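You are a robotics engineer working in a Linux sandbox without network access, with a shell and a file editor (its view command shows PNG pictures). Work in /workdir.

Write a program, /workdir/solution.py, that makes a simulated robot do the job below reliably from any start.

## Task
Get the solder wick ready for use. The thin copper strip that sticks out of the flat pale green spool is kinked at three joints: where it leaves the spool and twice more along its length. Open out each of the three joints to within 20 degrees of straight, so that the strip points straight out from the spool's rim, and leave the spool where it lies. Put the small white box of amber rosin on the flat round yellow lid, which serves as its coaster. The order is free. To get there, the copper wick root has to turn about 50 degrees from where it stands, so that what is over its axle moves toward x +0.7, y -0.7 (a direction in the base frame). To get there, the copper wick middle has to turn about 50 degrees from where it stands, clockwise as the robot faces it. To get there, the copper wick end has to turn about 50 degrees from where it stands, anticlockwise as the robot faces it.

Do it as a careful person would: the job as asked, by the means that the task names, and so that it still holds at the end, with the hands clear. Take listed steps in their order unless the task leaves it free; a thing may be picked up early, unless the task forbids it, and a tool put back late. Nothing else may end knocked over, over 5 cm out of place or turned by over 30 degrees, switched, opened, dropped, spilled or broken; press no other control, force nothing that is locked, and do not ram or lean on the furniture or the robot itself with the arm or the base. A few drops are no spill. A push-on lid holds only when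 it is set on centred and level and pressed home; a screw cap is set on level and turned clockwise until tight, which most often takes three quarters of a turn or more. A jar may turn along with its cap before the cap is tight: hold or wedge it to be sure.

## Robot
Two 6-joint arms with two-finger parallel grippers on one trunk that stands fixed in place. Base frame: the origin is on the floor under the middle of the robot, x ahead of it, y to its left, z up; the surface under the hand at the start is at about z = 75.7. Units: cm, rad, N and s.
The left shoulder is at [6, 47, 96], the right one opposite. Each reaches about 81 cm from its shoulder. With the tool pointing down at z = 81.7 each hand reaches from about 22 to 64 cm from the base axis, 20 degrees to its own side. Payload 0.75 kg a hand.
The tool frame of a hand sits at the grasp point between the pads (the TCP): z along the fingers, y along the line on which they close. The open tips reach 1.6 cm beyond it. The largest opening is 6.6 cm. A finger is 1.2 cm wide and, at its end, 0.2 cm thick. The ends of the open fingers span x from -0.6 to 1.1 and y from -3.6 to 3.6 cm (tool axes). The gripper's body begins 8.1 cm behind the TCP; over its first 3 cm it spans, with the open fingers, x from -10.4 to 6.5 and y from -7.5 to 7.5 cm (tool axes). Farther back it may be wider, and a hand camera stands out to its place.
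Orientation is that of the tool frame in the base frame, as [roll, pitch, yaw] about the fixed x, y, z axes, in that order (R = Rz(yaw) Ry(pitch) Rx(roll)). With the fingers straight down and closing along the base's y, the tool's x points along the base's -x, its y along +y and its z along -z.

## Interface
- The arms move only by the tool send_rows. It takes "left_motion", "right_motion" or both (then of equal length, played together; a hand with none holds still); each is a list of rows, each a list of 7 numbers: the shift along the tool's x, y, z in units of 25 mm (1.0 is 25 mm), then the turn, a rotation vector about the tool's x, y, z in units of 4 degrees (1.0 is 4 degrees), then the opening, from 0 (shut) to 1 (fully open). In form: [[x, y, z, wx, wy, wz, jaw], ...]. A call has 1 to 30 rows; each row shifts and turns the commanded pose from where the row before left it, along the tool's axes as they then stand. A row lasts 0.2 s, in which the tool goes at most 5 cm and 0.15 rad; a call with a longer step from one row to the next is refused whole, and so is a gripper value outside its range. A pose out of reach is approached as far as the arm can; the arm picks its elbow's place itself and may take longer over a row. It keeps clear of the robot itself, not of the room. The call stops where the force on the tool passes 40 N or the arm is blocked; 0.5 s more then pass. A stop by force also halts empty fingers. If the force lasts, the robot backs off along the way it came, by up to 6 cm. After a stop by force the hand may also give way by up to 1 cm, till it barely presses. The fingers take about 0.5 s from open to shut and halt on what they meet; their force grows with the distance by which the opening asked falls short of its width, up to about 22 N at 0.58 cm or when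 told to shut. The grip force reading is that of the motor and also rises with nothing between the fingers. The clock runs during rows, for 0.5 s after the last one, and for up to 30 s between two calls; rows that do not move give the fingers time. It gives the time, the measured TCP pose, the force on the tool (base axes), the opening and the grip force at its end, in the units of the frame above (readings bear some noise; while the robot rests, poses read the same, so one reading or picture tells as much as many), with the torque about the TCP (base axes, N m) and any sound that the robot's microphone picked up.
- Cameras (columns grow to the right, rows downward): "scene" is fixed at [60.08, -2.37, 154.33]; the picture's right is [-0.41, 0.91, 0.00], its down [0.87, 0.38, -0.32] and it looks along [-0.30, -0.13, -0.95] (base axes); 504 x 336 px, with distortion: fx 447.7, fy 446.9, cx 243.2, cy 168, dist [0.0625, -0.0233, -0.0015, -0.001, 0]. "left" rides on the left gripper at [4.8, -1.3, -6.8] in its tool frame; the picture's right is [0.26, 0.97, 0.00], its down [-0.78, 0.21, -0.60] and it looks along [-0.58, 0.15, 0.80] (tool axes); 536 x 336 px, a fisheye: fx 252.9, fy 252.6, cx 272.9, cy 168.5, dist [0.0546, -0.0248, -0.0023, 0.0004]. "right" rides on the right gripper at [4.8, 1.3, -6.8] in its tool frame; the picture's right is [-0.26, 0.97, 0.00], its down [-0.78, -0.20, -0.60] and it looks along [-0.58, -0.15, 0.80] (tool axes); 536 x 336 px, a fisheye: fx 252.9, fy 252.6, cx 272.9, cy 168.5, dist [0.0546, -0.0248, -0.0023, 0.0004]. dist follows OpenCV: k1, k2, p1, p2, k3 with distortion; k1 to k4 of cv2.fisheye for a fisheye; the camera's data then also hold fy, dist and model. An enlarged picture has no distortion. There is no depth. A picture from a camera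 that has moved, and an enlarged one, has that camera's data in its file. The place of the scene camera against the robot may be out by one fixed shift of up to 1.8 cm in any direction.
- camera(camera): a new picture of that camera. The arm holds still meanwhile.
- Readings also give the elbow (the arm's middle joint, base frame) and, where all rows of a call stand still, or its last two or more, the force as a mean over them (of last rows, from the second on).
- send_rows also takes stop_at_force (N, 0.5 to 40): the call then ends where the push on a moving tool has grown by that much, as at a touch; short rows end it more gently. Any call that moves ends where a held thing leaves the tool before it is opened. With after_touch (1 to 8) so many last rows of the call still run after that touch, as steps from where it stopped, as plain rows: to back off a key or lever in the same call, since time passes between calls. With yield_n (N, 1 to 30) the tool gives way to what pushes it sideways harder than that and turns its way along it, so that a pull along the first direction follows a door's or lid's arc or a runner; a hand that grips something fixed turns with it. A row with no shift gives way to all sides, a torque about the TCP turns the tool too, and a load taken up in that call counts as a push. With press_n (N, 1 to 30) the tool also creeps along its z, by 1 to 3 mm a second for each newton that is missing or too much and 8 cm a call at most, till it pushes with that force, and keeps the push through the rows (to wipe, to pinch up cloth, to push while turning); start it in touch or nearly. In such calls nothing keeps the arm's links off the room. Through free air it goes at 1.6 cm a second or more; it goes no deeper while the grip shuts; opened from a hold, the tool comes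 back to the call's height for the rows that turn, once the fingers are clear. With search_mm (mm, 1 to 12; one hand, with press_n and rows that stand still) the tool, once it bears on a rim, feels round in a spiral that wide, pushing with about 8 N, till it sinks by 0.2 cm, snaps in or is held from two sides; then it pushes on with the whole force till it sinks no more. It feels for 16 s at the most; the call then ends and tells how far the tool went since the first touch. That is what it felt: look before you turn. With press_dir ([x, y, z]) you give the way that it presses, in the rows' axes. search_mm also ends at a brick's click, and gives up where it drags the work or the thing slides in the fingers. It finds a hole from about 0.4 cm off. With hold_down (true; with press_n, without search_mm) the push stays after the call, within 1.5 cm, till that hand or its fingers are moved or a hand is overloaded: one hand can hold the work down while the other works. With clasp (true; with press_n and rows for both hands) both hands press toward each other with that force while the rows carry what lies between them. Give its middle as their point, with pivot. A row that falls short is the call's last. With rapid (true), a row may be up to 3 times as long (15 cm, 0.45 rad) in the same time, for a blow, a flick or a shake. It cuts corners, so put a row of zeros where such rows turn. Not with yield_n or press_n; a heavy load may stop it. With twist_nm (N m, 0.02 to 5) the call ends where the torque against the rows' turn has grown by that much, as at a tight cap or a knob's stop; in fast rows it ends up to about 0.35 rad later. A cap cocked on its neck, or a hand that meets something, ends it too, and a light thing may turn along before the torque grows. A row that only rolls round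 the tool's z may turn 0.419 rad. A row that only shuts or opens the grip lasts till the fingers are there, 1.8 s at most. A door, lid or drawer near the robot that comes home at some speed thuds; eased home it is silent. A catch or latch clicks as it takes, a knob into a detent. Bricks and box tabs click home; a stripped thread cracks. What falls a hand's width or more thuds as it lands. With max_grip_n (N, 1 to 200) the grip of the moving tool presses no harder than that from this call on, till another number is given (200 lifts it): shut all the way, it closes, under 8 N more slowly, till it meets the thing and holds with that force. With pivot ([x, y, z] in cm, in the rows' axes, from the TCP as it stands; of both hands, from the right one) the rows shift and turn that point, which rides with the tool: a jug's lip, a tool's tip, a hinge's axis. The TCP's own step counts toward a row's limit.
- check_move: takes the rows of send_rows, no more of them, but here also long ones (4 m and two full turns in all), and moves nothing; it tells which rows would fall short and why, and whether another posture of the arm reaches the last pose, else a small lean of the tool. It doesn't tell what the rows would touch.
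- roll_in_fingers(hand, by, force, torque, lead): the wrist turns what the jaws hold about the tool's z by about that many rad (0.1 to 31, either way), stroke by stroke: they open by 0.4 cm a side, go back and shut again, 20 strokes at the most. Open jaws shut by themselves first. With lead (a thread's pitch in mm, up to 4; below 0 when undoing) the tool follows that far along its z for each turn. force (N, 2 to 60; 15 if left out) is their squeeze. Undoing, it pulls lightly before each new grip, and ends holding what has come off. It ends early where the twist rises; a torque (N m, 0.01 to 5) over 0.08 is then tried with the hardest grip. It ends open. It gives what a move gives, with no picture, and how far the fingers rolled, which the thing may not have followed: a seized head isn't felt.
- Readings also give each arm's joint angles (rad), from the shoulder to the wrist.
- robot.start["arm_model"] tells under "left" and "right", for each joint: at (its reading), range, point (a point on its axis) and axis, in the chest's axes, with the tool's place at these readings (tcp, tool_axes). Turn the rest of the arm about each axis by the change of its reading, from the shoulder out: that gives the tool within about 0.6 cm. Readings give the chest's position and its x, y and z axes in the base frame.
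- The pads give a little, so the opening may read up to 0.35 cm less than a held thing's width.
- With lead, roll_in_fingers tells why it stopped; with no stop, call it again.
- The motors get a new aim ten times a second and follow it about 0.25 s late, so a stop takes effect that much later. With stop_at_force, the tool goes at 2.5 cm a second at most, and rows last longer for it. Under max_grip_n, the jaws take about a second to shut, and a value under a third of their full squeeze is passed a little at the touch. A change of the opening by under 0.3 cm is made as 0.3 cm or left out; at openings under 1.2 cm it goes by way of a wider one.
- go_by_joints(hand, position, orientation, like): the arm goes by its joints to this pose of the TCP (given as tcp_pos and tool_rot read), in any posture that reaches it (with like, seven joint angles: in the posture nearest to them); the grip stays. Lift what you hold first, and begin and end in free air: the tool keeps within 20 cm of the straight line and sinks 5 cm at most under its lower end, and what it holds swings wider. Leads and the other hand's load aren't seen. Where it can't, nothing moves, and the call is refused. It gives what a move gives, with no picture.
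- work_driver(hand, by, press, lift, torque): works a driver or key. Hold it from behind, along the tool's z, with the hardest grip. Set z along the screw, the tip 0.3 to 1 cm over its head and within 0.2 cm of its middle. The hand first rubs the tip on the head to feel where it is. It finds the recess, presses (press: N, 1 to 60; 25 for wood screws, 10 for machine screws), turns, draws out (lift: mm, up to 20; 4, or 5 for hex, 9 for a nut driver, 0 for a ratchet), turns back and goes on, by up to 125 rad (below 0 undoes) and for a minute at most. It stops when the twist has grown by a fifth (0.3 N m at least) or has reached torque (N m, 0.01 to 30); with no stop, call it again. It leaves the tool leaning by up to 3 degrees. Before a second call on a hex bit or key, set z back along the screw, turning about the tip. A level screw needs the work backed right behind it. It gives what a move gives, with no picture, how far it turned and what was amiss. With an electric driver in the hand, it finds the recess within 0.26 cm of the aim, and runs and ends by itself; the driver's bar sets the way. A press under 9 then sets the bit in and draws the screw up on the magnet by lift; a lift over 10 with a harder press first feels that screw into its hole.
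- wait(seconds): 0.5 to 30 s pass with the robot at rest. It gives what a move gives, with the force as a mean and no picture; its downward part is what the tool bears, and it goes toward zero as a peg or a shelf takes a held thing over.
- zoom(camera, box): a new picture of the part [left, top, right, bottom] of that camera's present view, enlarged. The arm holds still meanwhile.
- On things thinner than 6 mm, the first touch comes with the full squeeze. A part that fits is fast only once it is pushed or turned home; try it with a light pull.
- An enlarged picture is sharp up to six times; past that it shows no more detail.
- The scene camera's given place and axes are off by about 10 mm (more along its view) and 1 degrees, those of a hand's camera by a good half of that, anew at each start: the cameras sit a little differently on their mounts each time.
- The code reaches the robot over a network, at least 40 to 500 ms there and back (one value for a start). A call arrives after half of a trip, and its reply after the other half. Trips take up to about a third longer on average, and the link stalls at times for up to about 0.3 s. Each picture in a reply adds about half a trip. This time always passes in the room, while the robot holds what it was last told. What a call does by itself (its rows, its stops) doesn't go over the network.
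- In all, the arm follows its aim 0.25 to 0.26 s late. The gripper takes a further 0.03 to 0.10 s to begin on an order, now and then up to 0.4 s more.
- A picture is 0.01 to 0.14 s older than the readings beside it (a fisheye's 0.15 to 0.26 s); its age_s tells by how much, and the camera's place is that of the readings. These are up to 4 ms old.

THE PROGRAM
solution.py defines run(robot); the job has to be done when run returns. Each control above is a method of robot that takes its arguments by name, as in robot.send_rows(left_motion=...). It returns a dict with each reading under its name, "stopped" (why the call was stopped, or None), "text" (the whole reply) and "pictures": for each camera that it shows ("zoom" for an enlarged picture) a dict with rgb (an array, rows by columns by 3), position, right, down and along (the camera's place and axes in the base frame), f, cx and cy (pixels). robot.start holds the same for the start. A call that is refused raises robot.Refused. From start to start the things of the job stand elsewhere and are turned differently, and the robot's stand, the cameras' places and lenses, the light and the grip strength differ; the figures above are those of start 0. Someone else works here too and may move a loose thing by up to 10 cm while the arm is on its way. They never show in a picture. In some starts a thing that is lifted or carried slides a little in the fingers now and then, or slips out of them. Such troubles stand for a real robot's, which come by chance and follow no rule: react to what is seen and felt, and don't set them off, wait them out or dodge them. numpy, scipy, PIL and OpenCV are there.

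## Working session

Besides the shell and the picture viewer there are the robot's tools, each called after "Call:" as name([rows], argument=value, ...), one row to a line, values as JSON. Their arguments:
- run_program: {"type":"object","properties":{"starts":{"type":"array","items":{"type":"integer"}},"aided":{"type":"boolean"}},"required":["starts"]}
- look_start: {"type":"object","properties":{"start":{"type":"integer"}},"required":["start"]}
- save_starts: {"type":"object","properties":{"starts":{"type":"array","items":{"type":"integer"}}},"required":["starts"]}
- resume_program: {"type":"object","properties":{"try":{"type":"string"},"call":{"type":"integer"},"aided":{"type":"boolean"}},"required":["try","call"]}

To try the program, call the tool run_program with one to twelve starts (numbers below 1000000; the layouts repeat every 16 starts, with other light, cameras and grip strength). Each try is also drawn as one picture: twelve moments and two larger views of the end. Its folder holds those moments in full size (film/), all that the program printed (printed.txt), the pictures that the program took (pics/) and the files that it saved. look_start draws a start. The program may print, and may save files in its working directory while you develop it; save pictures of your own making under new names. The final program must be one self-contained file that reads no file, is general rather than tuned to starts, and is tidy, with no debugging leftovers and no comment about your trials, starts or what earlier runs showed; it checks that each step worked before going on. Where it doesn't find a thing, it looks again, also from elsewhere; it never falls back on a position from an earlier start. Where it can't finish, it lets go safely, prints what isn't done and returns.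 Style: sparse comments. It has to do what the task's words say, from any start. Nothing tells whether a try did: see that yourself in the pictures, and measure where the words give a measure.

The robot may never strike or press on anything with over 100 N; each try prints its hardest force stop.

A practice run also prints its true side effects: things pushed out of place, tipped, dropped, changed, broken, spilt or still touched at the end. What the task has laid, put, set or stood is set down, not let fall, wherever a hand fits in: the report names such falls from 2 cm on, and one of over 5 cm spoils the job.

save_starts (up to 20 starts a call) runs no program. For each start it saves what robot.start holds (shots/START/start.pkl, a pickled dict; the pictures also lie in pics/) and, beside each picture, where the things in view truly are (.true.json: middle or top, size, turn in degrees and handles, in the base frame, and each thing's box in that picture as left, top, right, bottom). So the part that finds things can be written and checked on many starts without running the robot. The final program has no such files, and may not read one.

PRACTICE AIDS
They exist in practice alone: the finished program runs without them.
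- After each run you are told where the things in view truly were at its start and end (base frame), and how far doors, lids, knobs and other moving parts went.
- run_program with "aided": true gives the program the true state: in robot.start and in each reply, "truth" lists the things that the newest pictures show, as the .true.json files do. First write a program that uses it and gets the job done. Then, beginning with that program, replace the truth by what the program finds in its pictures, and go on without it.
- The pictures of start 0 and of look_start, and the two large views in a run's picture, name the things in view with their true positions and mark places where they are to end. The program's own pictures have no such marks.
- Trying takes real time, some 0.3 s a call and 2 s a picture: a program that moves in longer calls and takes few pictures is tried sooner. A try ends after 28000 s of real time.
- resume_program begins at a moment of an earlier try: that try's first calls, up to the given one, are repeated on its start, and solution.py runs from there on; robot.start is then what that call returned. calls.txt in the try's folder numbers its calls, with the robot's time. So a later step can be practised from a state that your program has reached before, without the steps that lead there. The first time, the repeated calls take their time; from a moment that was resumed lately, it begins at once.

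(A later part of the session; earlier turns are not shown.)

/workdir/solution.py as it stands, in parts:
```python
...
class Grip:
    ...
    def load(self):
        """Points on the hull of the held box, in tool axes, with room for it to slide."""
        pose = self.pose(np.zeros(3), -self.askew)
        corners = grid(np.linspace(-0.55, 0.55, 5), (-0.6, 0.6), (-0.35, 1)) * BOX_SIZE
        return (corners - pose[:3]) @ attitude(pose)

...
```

View /workdir/runs/049_start234/film.png

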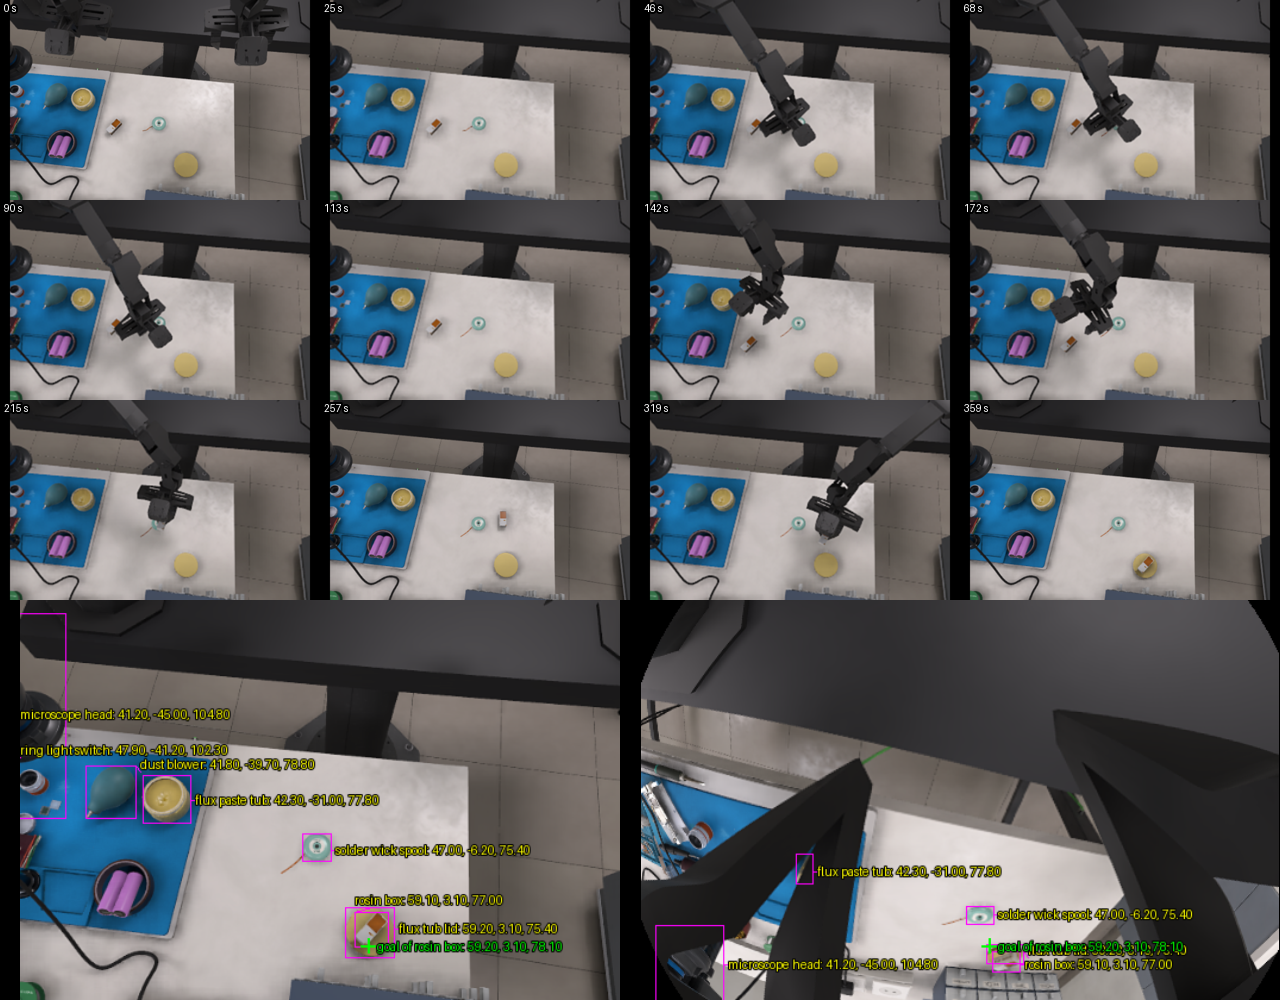

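View /tmp/m.png

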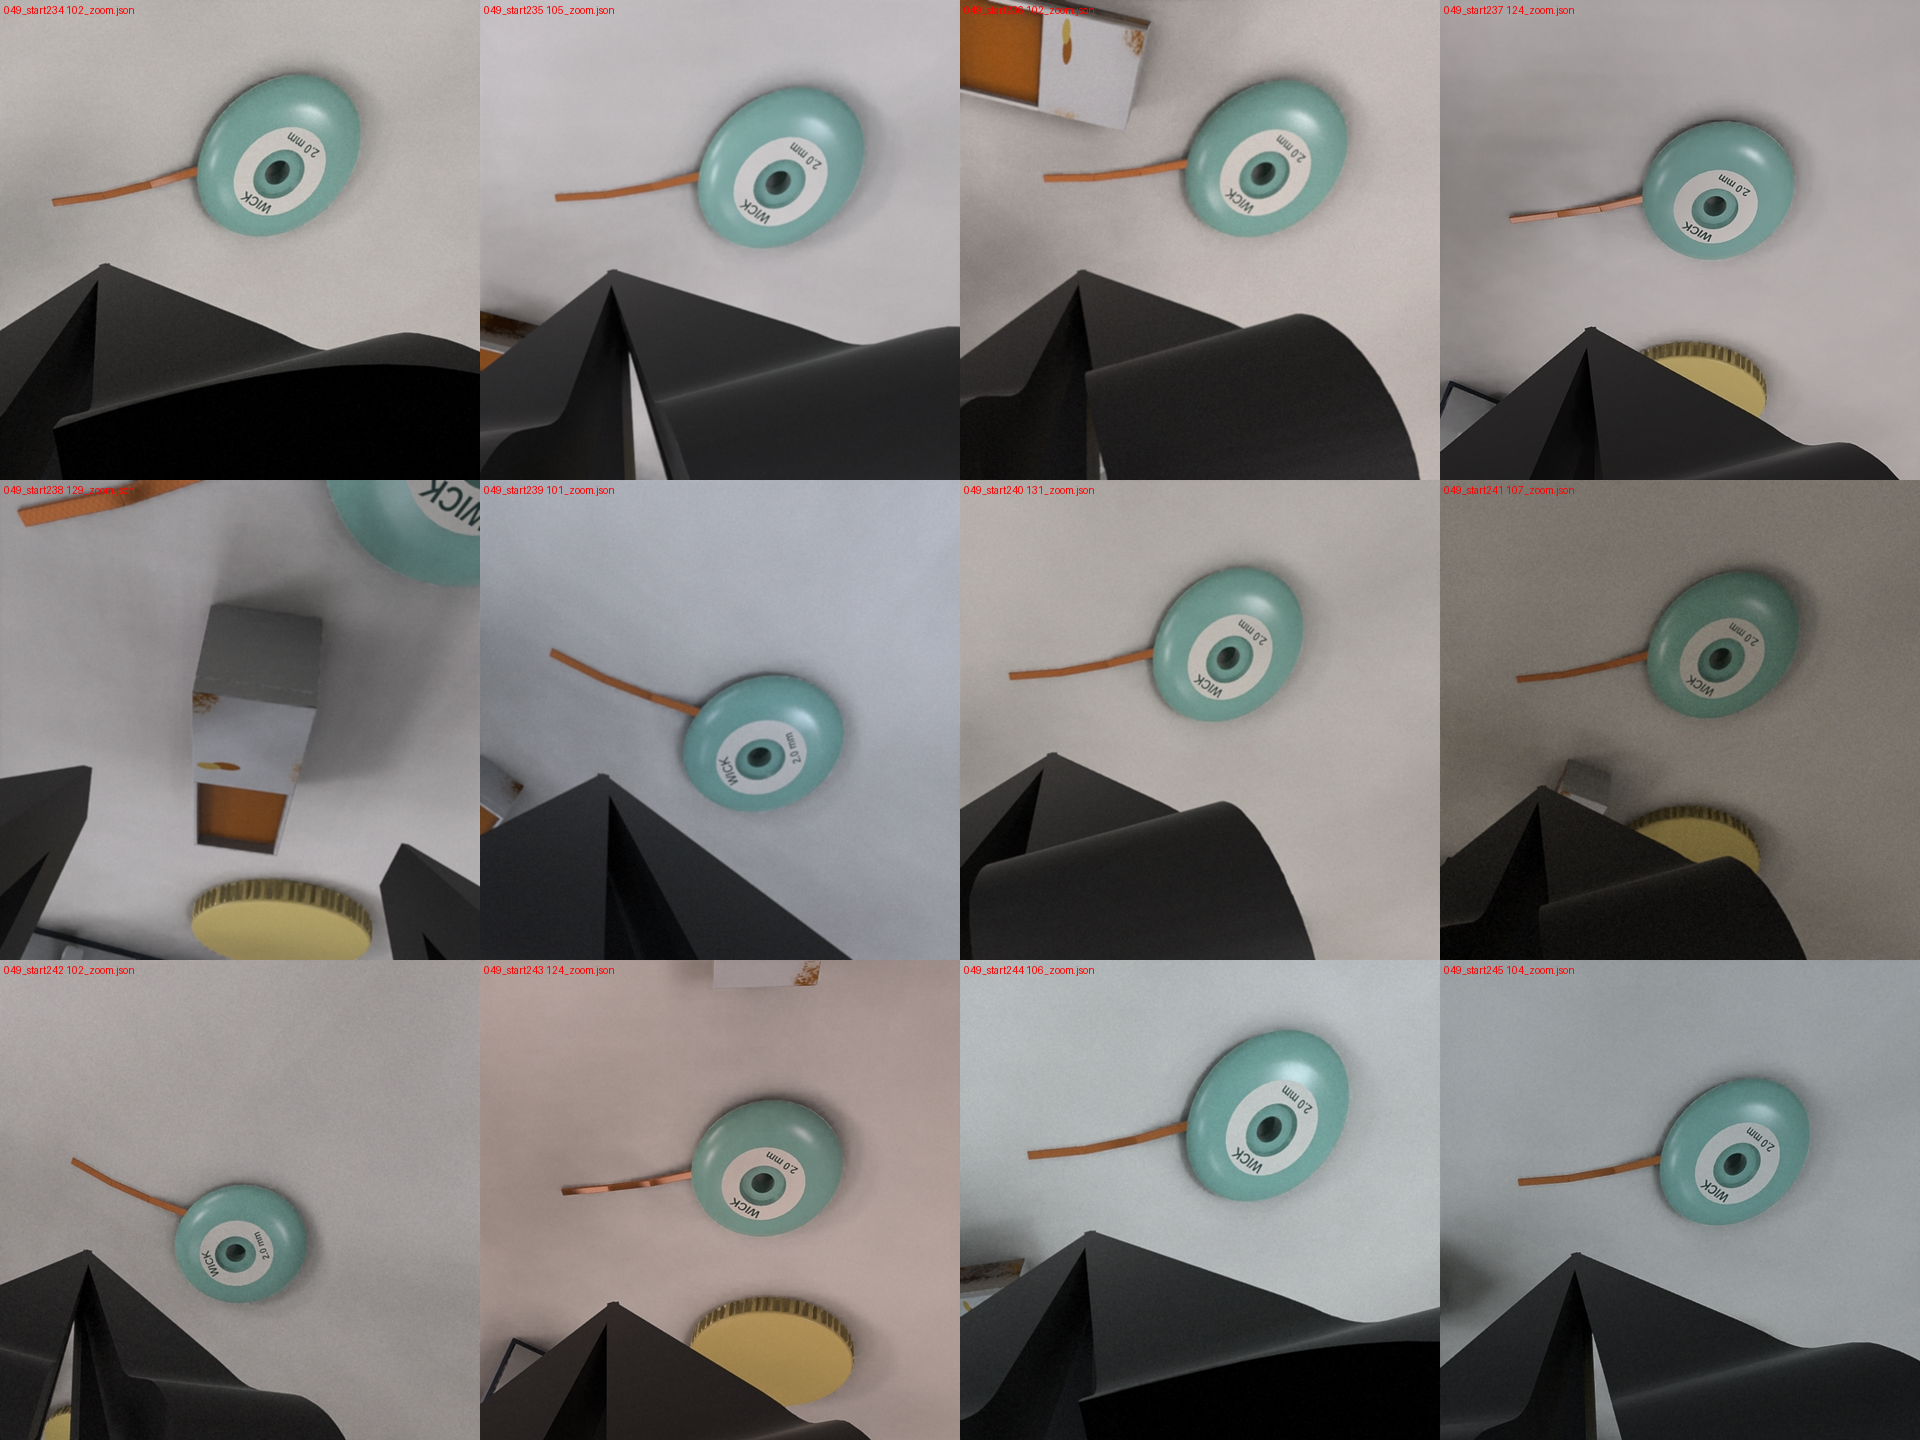

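```bash
cd /workdir/dev; python3 - <<'E'
import glob, json, numpy as np
from PIL import Image, ImageDraw
d='/workdir/runs/049_start238'
t=[]
for f in sorted(glob.glob(d+'/pics/*_zoom.json')):
    j=json.load(open(f))
    if j['position'][2]>95: continue
    a=np.array(Image.open(f[:-4]+'png').convert('RGB')).astype(float)+4
    g=((a[...,1]>1.15*a[...,0])&(a[...,2]>a[...,0])&(a[...,2]<1.08*a[...,1])&(a[...,1]>60)).mean()
    if g>0.03: t.append(f)
t=t[-4:]
W=Image.new('RGB',(480*len(t),480))
for i,f in enumerate(t):
    im=Image.open(f[:-4]+'png').convert('RGB'); im.thumbnail((480,480)); ImageDraw.Draw(im).text((4,4),f.split('/')[-1],fill=(255,0,0)); W.paste(im,(480*i,0))
W.save('/tmp/m238.png')
E
cmp /workdir/solution.py /workdir/runs/049_start245/solution.py && echo same; wc -l /workdir/solution.py; grep -nE "open\(|pickle|truth|imwrite|\.save\(|np\.load" /workdir/solution.py; grep -nE "^(import|from) " /workdir/solution.py; grep -c '#' /workdir/solution.py; for r in /workdir/runs/04[89]_*; do echo "$(basename $r): $(tr '\n' '|' < $r/printed.txt)"; done
```

```text
same
1191 /workdir/solution.py
5:import itertools
7:import cv2
8:import numpy as np
9:from scipy.spatial.transform import Rotation
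22
048_start223: The strip is straight and the box stands on the lid.|
048_start224: The strip is straight and the box stands on the lid.|
048_start226: The strip is straight and the box stands on the lid.|
048_start227: The strip is straight and the box stands on the lid.|
048_start228: The strip is straight and the box stands on the lid.|
048_start229: Looking again: the right camera lost the box|The strip is straight and the box stands on the lid.|
048_start230: The strip is straight and the box stands on the lid.|
048_start231: Looking again: the right camera lost the box|The strip is straight and the box stands on the lid.|
048_start232: The strip is straight and the box stands on the lid.|
048_start233: The strip is straight and the box stands on the lid.|
049_start234: Looking again: the right camera lost the box|The strip is straight and the box stands on the lid.|
049_start235: Looking again: the right camera lost the box|The strip is straight and the box stands on the lid.|
049_start236: The strip is straight and the box stands on the lid.|
049_start237: The strip is straight and the box stands on the lid.|
049_start238: The strip is straight and the box stands on the lid.|
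049_start239: The strip is straight and the box stands on the lid.|
049_start240: The strip is straight and the box stands on the lid.|
049_start241: The strip is straight and the box stands on the lid.|
049_start242: The strip is straight and the box stands on the lid.|
049_start243: The strip is straight and the box stands on the lid.|
049_start244: The strip is straight and the box stands on the lid.|
049_start245: The strip is straight and the box stands on the lid.|
```

View /tmp/m238.png

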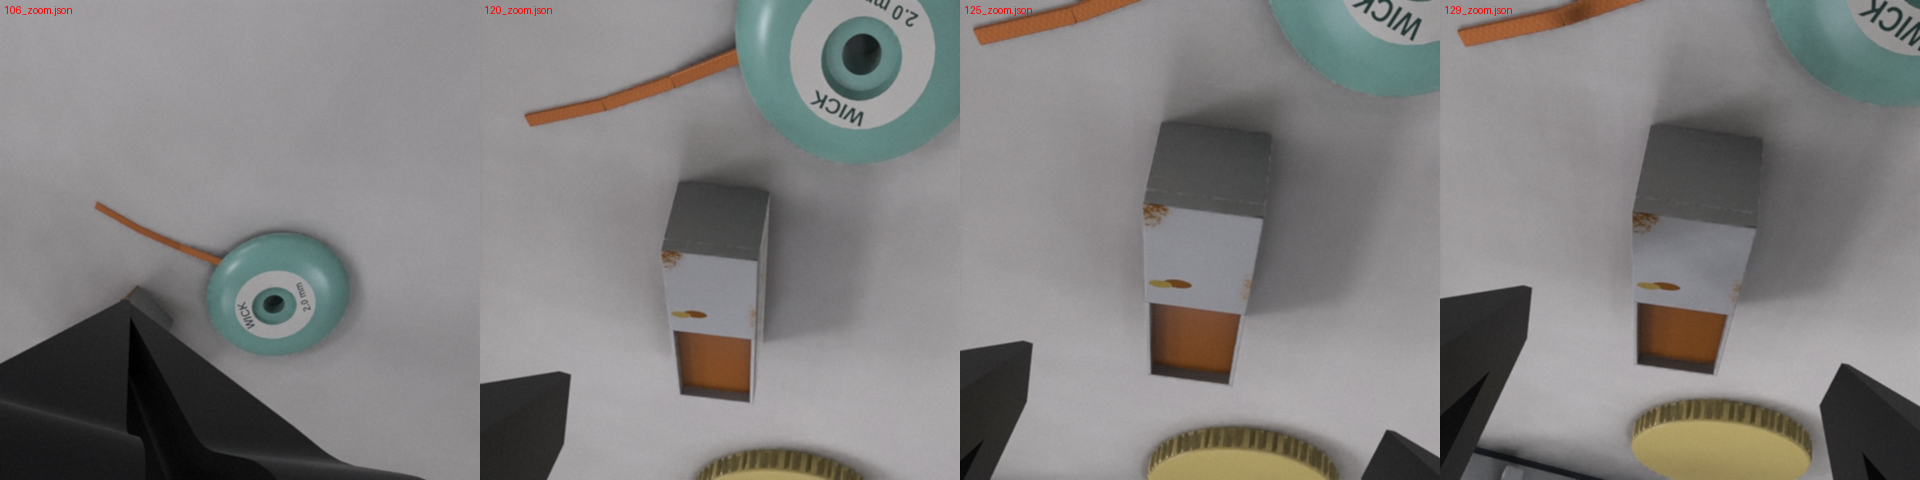

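```bash
cd /workdir; sed -n 1,12p solution.py; grep -nE '^\s*(def|class) |"""' solution.py | sed -n '95,200p'; tail -50 solution.py
```

```text
"""Presses the solder wick's strip flat and stands the rosin box on the yellow lid.

Lengths are in cm and angles in degrees, in the base frame, unless said otherwise.
"""
import itertools

import cv2
import numpy as np
from scipy.spatial.transform import Rotation

BENCH = 75.0
UP = np.array([0.0, 0.0, 1.0])
515:    """The poses drawn up by that much and back the way they lean, which keeps the work in view."""
520:def behind(poses):
521:    """The level direction toward the camera's side of the hand."""
525:def extent(change):
526:    """Size of a change of pose in cm, a turn counted by how far it swings the wrist."""
530:def gripper_outline(opening):
531:    """Points on the gripper's hull, in tool axes from between the fingertips."""
540:class Hand:
541:    """An arm and its camera. Its places are those of the scene camera: its readings less a shift."""
543:    def __init__(self, robot, side):
560:    def read(self, reply):
565:    def pose_of(self, tips, axes):
569:    def align(self, error):
570:        """Takes up the difference between where this hand and the scene camera see a thing."""
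575:    def forget_calibration(self):
579:    def unwound(self, poses):
580:        """The same poses with the yaw counted the way that the wrist can turn to it."""
587:    def joints(self, pose):
588:        """Angles of the shoulder (round and up), the elbow and the wrist (roll, bend and twist)."""
596:    def pose_at(self, joints):
602:    def posture(self, poses):
603:        """Points on the arm's hull, and how near the arm comes to its limits or to a shunned posture."""
628:    def move(self, *poses, opening=None, pace=2.8, rest=0):
629:        """Goes through the poses, by so many cm a row, and then stands still for some rows."""
652:    def shun(self):
653:        """Makes later plans keep away from the arm's present posture."""
656:    def step_to(self, pose):
657:        """Takes up the play of the joints that turn back, then turns each by what it still lacks."""
664:    def glide(self, pose, step=0.7, within=0.6):
665:        """Goes to the pose along a straight line, in steps that each make up for the last one's error."""
672:    def touch_down(self, pose):
673:        """Sinks toward the pose, and on below it, till something bears the hand; then lets up."""
692:    def rise(self, height):
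695:    def park(self):
699:    def face(self, point):
700:        """Turns the camera from the lookout so that it sees the point between the open fingers."""
706:    def look(self, centre, radius, load=None):
711:    def view(self, picture, load=None):
721:    def find_own_tips(self, backdrop):
722:        """Measures where the camera truly sits, from the dark fingertips against the bench."""
739:def camera_offset(light, xs, ys, camera, opening):
740:    """How far the camera is off its given place, from a picture redrawn in the fingertips' plane."""
768:class Room:
769:    """What stands on the bench, each as a distance map, a height and the least gap to keep from it."""
771:    def __init__(self, scene, things):
786:    def add(self, name, thing, half, radius, height, least=0.7):
791:    def gap(self, name, points):
796:    def microscope_gap(self, points):
803:    def cost(self, hand, poses, outline, touching=()):
804:        """How badly each pose strains the arm or crowds what stands about."""
816:    def gate(self, hand, poses):
817:        """Where the hand passes between travel and its work at each pose, swung clear of the microscope."""
823:    def sidesteps(self, hand, load):
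824:        """The two freest poses a short way beside the hand."""
829:    def cost_of_visit(self, hand, poses, outline, touching):
830:        """The worst cost on the way from the hand's rest down to each pose."""
837:def posed(hand, points, angles):
841:def plan_press(room, hands):
842:    """Cost, hand and angles for pressing on the strip with the edge of the shut tips across it."""
857:class Grip:
858:    """A way to hold the box: the hand's turn against it and its lean. Shut askew, the fingers square it.
861:    """
863:    def __init__(self, hand, across, askew, tight, lean):
870:    def pose(self, at, yaw):
875:    def load(self):
876:        """Points on the hull of the held box, in tool axes, with room for it to slide."""
881:    def cost_at(self, room, at, yaw, touching):
885:    def route(self, room, start, at, tried=4):
886:        """Cost and poses of the best way to carry the box from the hand's pose to that spot."""
904:def relay_spot(room, hands):
905:    """A free place among the things that both arms reach with ease."""
914:def plan_box(room, hands):
915:    """Cost, hand, grip and target of the box's next move: to the lid, or within the other arm's reach."""
946:class Job:
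947:    def __init__(self, robot):
954:    def undone(self):
959:    def work(self):
960:        """Takes stock and does one step; True once nothing is left to do."""
971:    def box_in_the_way(self):
975:    def clear(self):
976:        """Sets down what is still held and takes both hands away, the lower one first."""
988:    def survey(self):
993:        def look(centre, radius):
1011:    def examine(look, name, spot, found):
1020:    def look_round(self, name, found):
1021:        """Seeks with the hands' cameras what the scene camera does not show."""
1037:    def calibrate(hand, spool):
1043:    def choose(self, planner):
1044:        """The planner's choice, made with the chosen hand's camera calibrated."""
1054:    def see(self, hand, name, known, doubt, yaw_doubt, load=None):
1055:        """Measures a thing with the hand's camera. Glare may hide it, so a miss is checked from beside."""
1056:        def look():
1068:    def missed_before(self, known):
1069:        """Whether the scene camera has found the thing again just where a hand's camera missed it."""
1072:    def meet(self, hand, name, pose, opening):
1073:        """Brings the hand to its gate and aligns it on the thing, unless that was moved meanwhile."""
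1086:    def follow(self, hand, name, known, doubt):
1094:    def straighten(self, hand, angles):
1095:        """Presses the strip down on the bench, joint by joint, till it is seen to be straight."""
1096:        def pose_on(spool, kinks, mark):
1099:        def inspect(spool):
1132:    def move_box(self, hand, grip, target):
1164:    def carry(hand, grip, way):
1170:    def set_down(self, hand, grip, pose):
1178:def run(robot):
            hand.shun()
            hand.move(opening=grip.opening, rest=3)
            raise Trouble("the fingers did not close on the box")

        way = grip.route(self.room, pick, target)[1]
        hand.rise(way[0, 2] - hand.pose[2])
        self.carry(hand, grip, way[1:])
        end = grip.pose(target, way[-1, 3] - grip.across - grip.askew)
        if target[2] > BENCH:
            known = self.things["lid"]
            lid = self.see(hand, "lid", known, 1.4, 0, grip.load())
            if lid is None and not self.missed_before(known):
                self.missed_at = known.at
                self.carry(hand, grip, way[-2::-1])
                self.set_down(hand, grip, pick)
                raise Trouble(f"the {hand.side} camera does not find the lid where it was")
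            end = moved(end, (lid or known).at - known.at)
            self.placings += 1
        self.set_down(hand, grip, end)
        self.things["box"] = Thing(target)

    @staticmethod
    def carry(hand, grip, way):
        for pose in way:
            hand.glide(pose, step=2.5)
            if hand.width < grip.width - 0.6:
                raise Trouble("the box slipped out of the fingers")

    def set_down(self, hand, grip, pose):
        self.carry(hand, grip, [np.array([*pose[:2], hand.pose[2], *pose[3:]]), moved(pose, 2 * UP)])
        hand.touch_down(pose)
        hand.move(opening=grip.opening, rest=3)
        hand.rise(1.5)
        hand.glide(backed(pose, 3.5), step=1.5, within=1.0)


def run(robot):
    job = Job(robot)
    for _ in range(ROUNDS):
        try:
            if job.work():
                print("The strip is straight and the box stands on the lid.")
                return
        except (Trouble, robot.Refused) as trouble:
            print(f"Looking again: {trouble}")
    try:
        job.survey()
    except (Trouble, robot.Refused) as trouble:
        print(f"No last look: {trouble}")
    print("Not done:", ", ".join(job.undone()) or "nothing")
```

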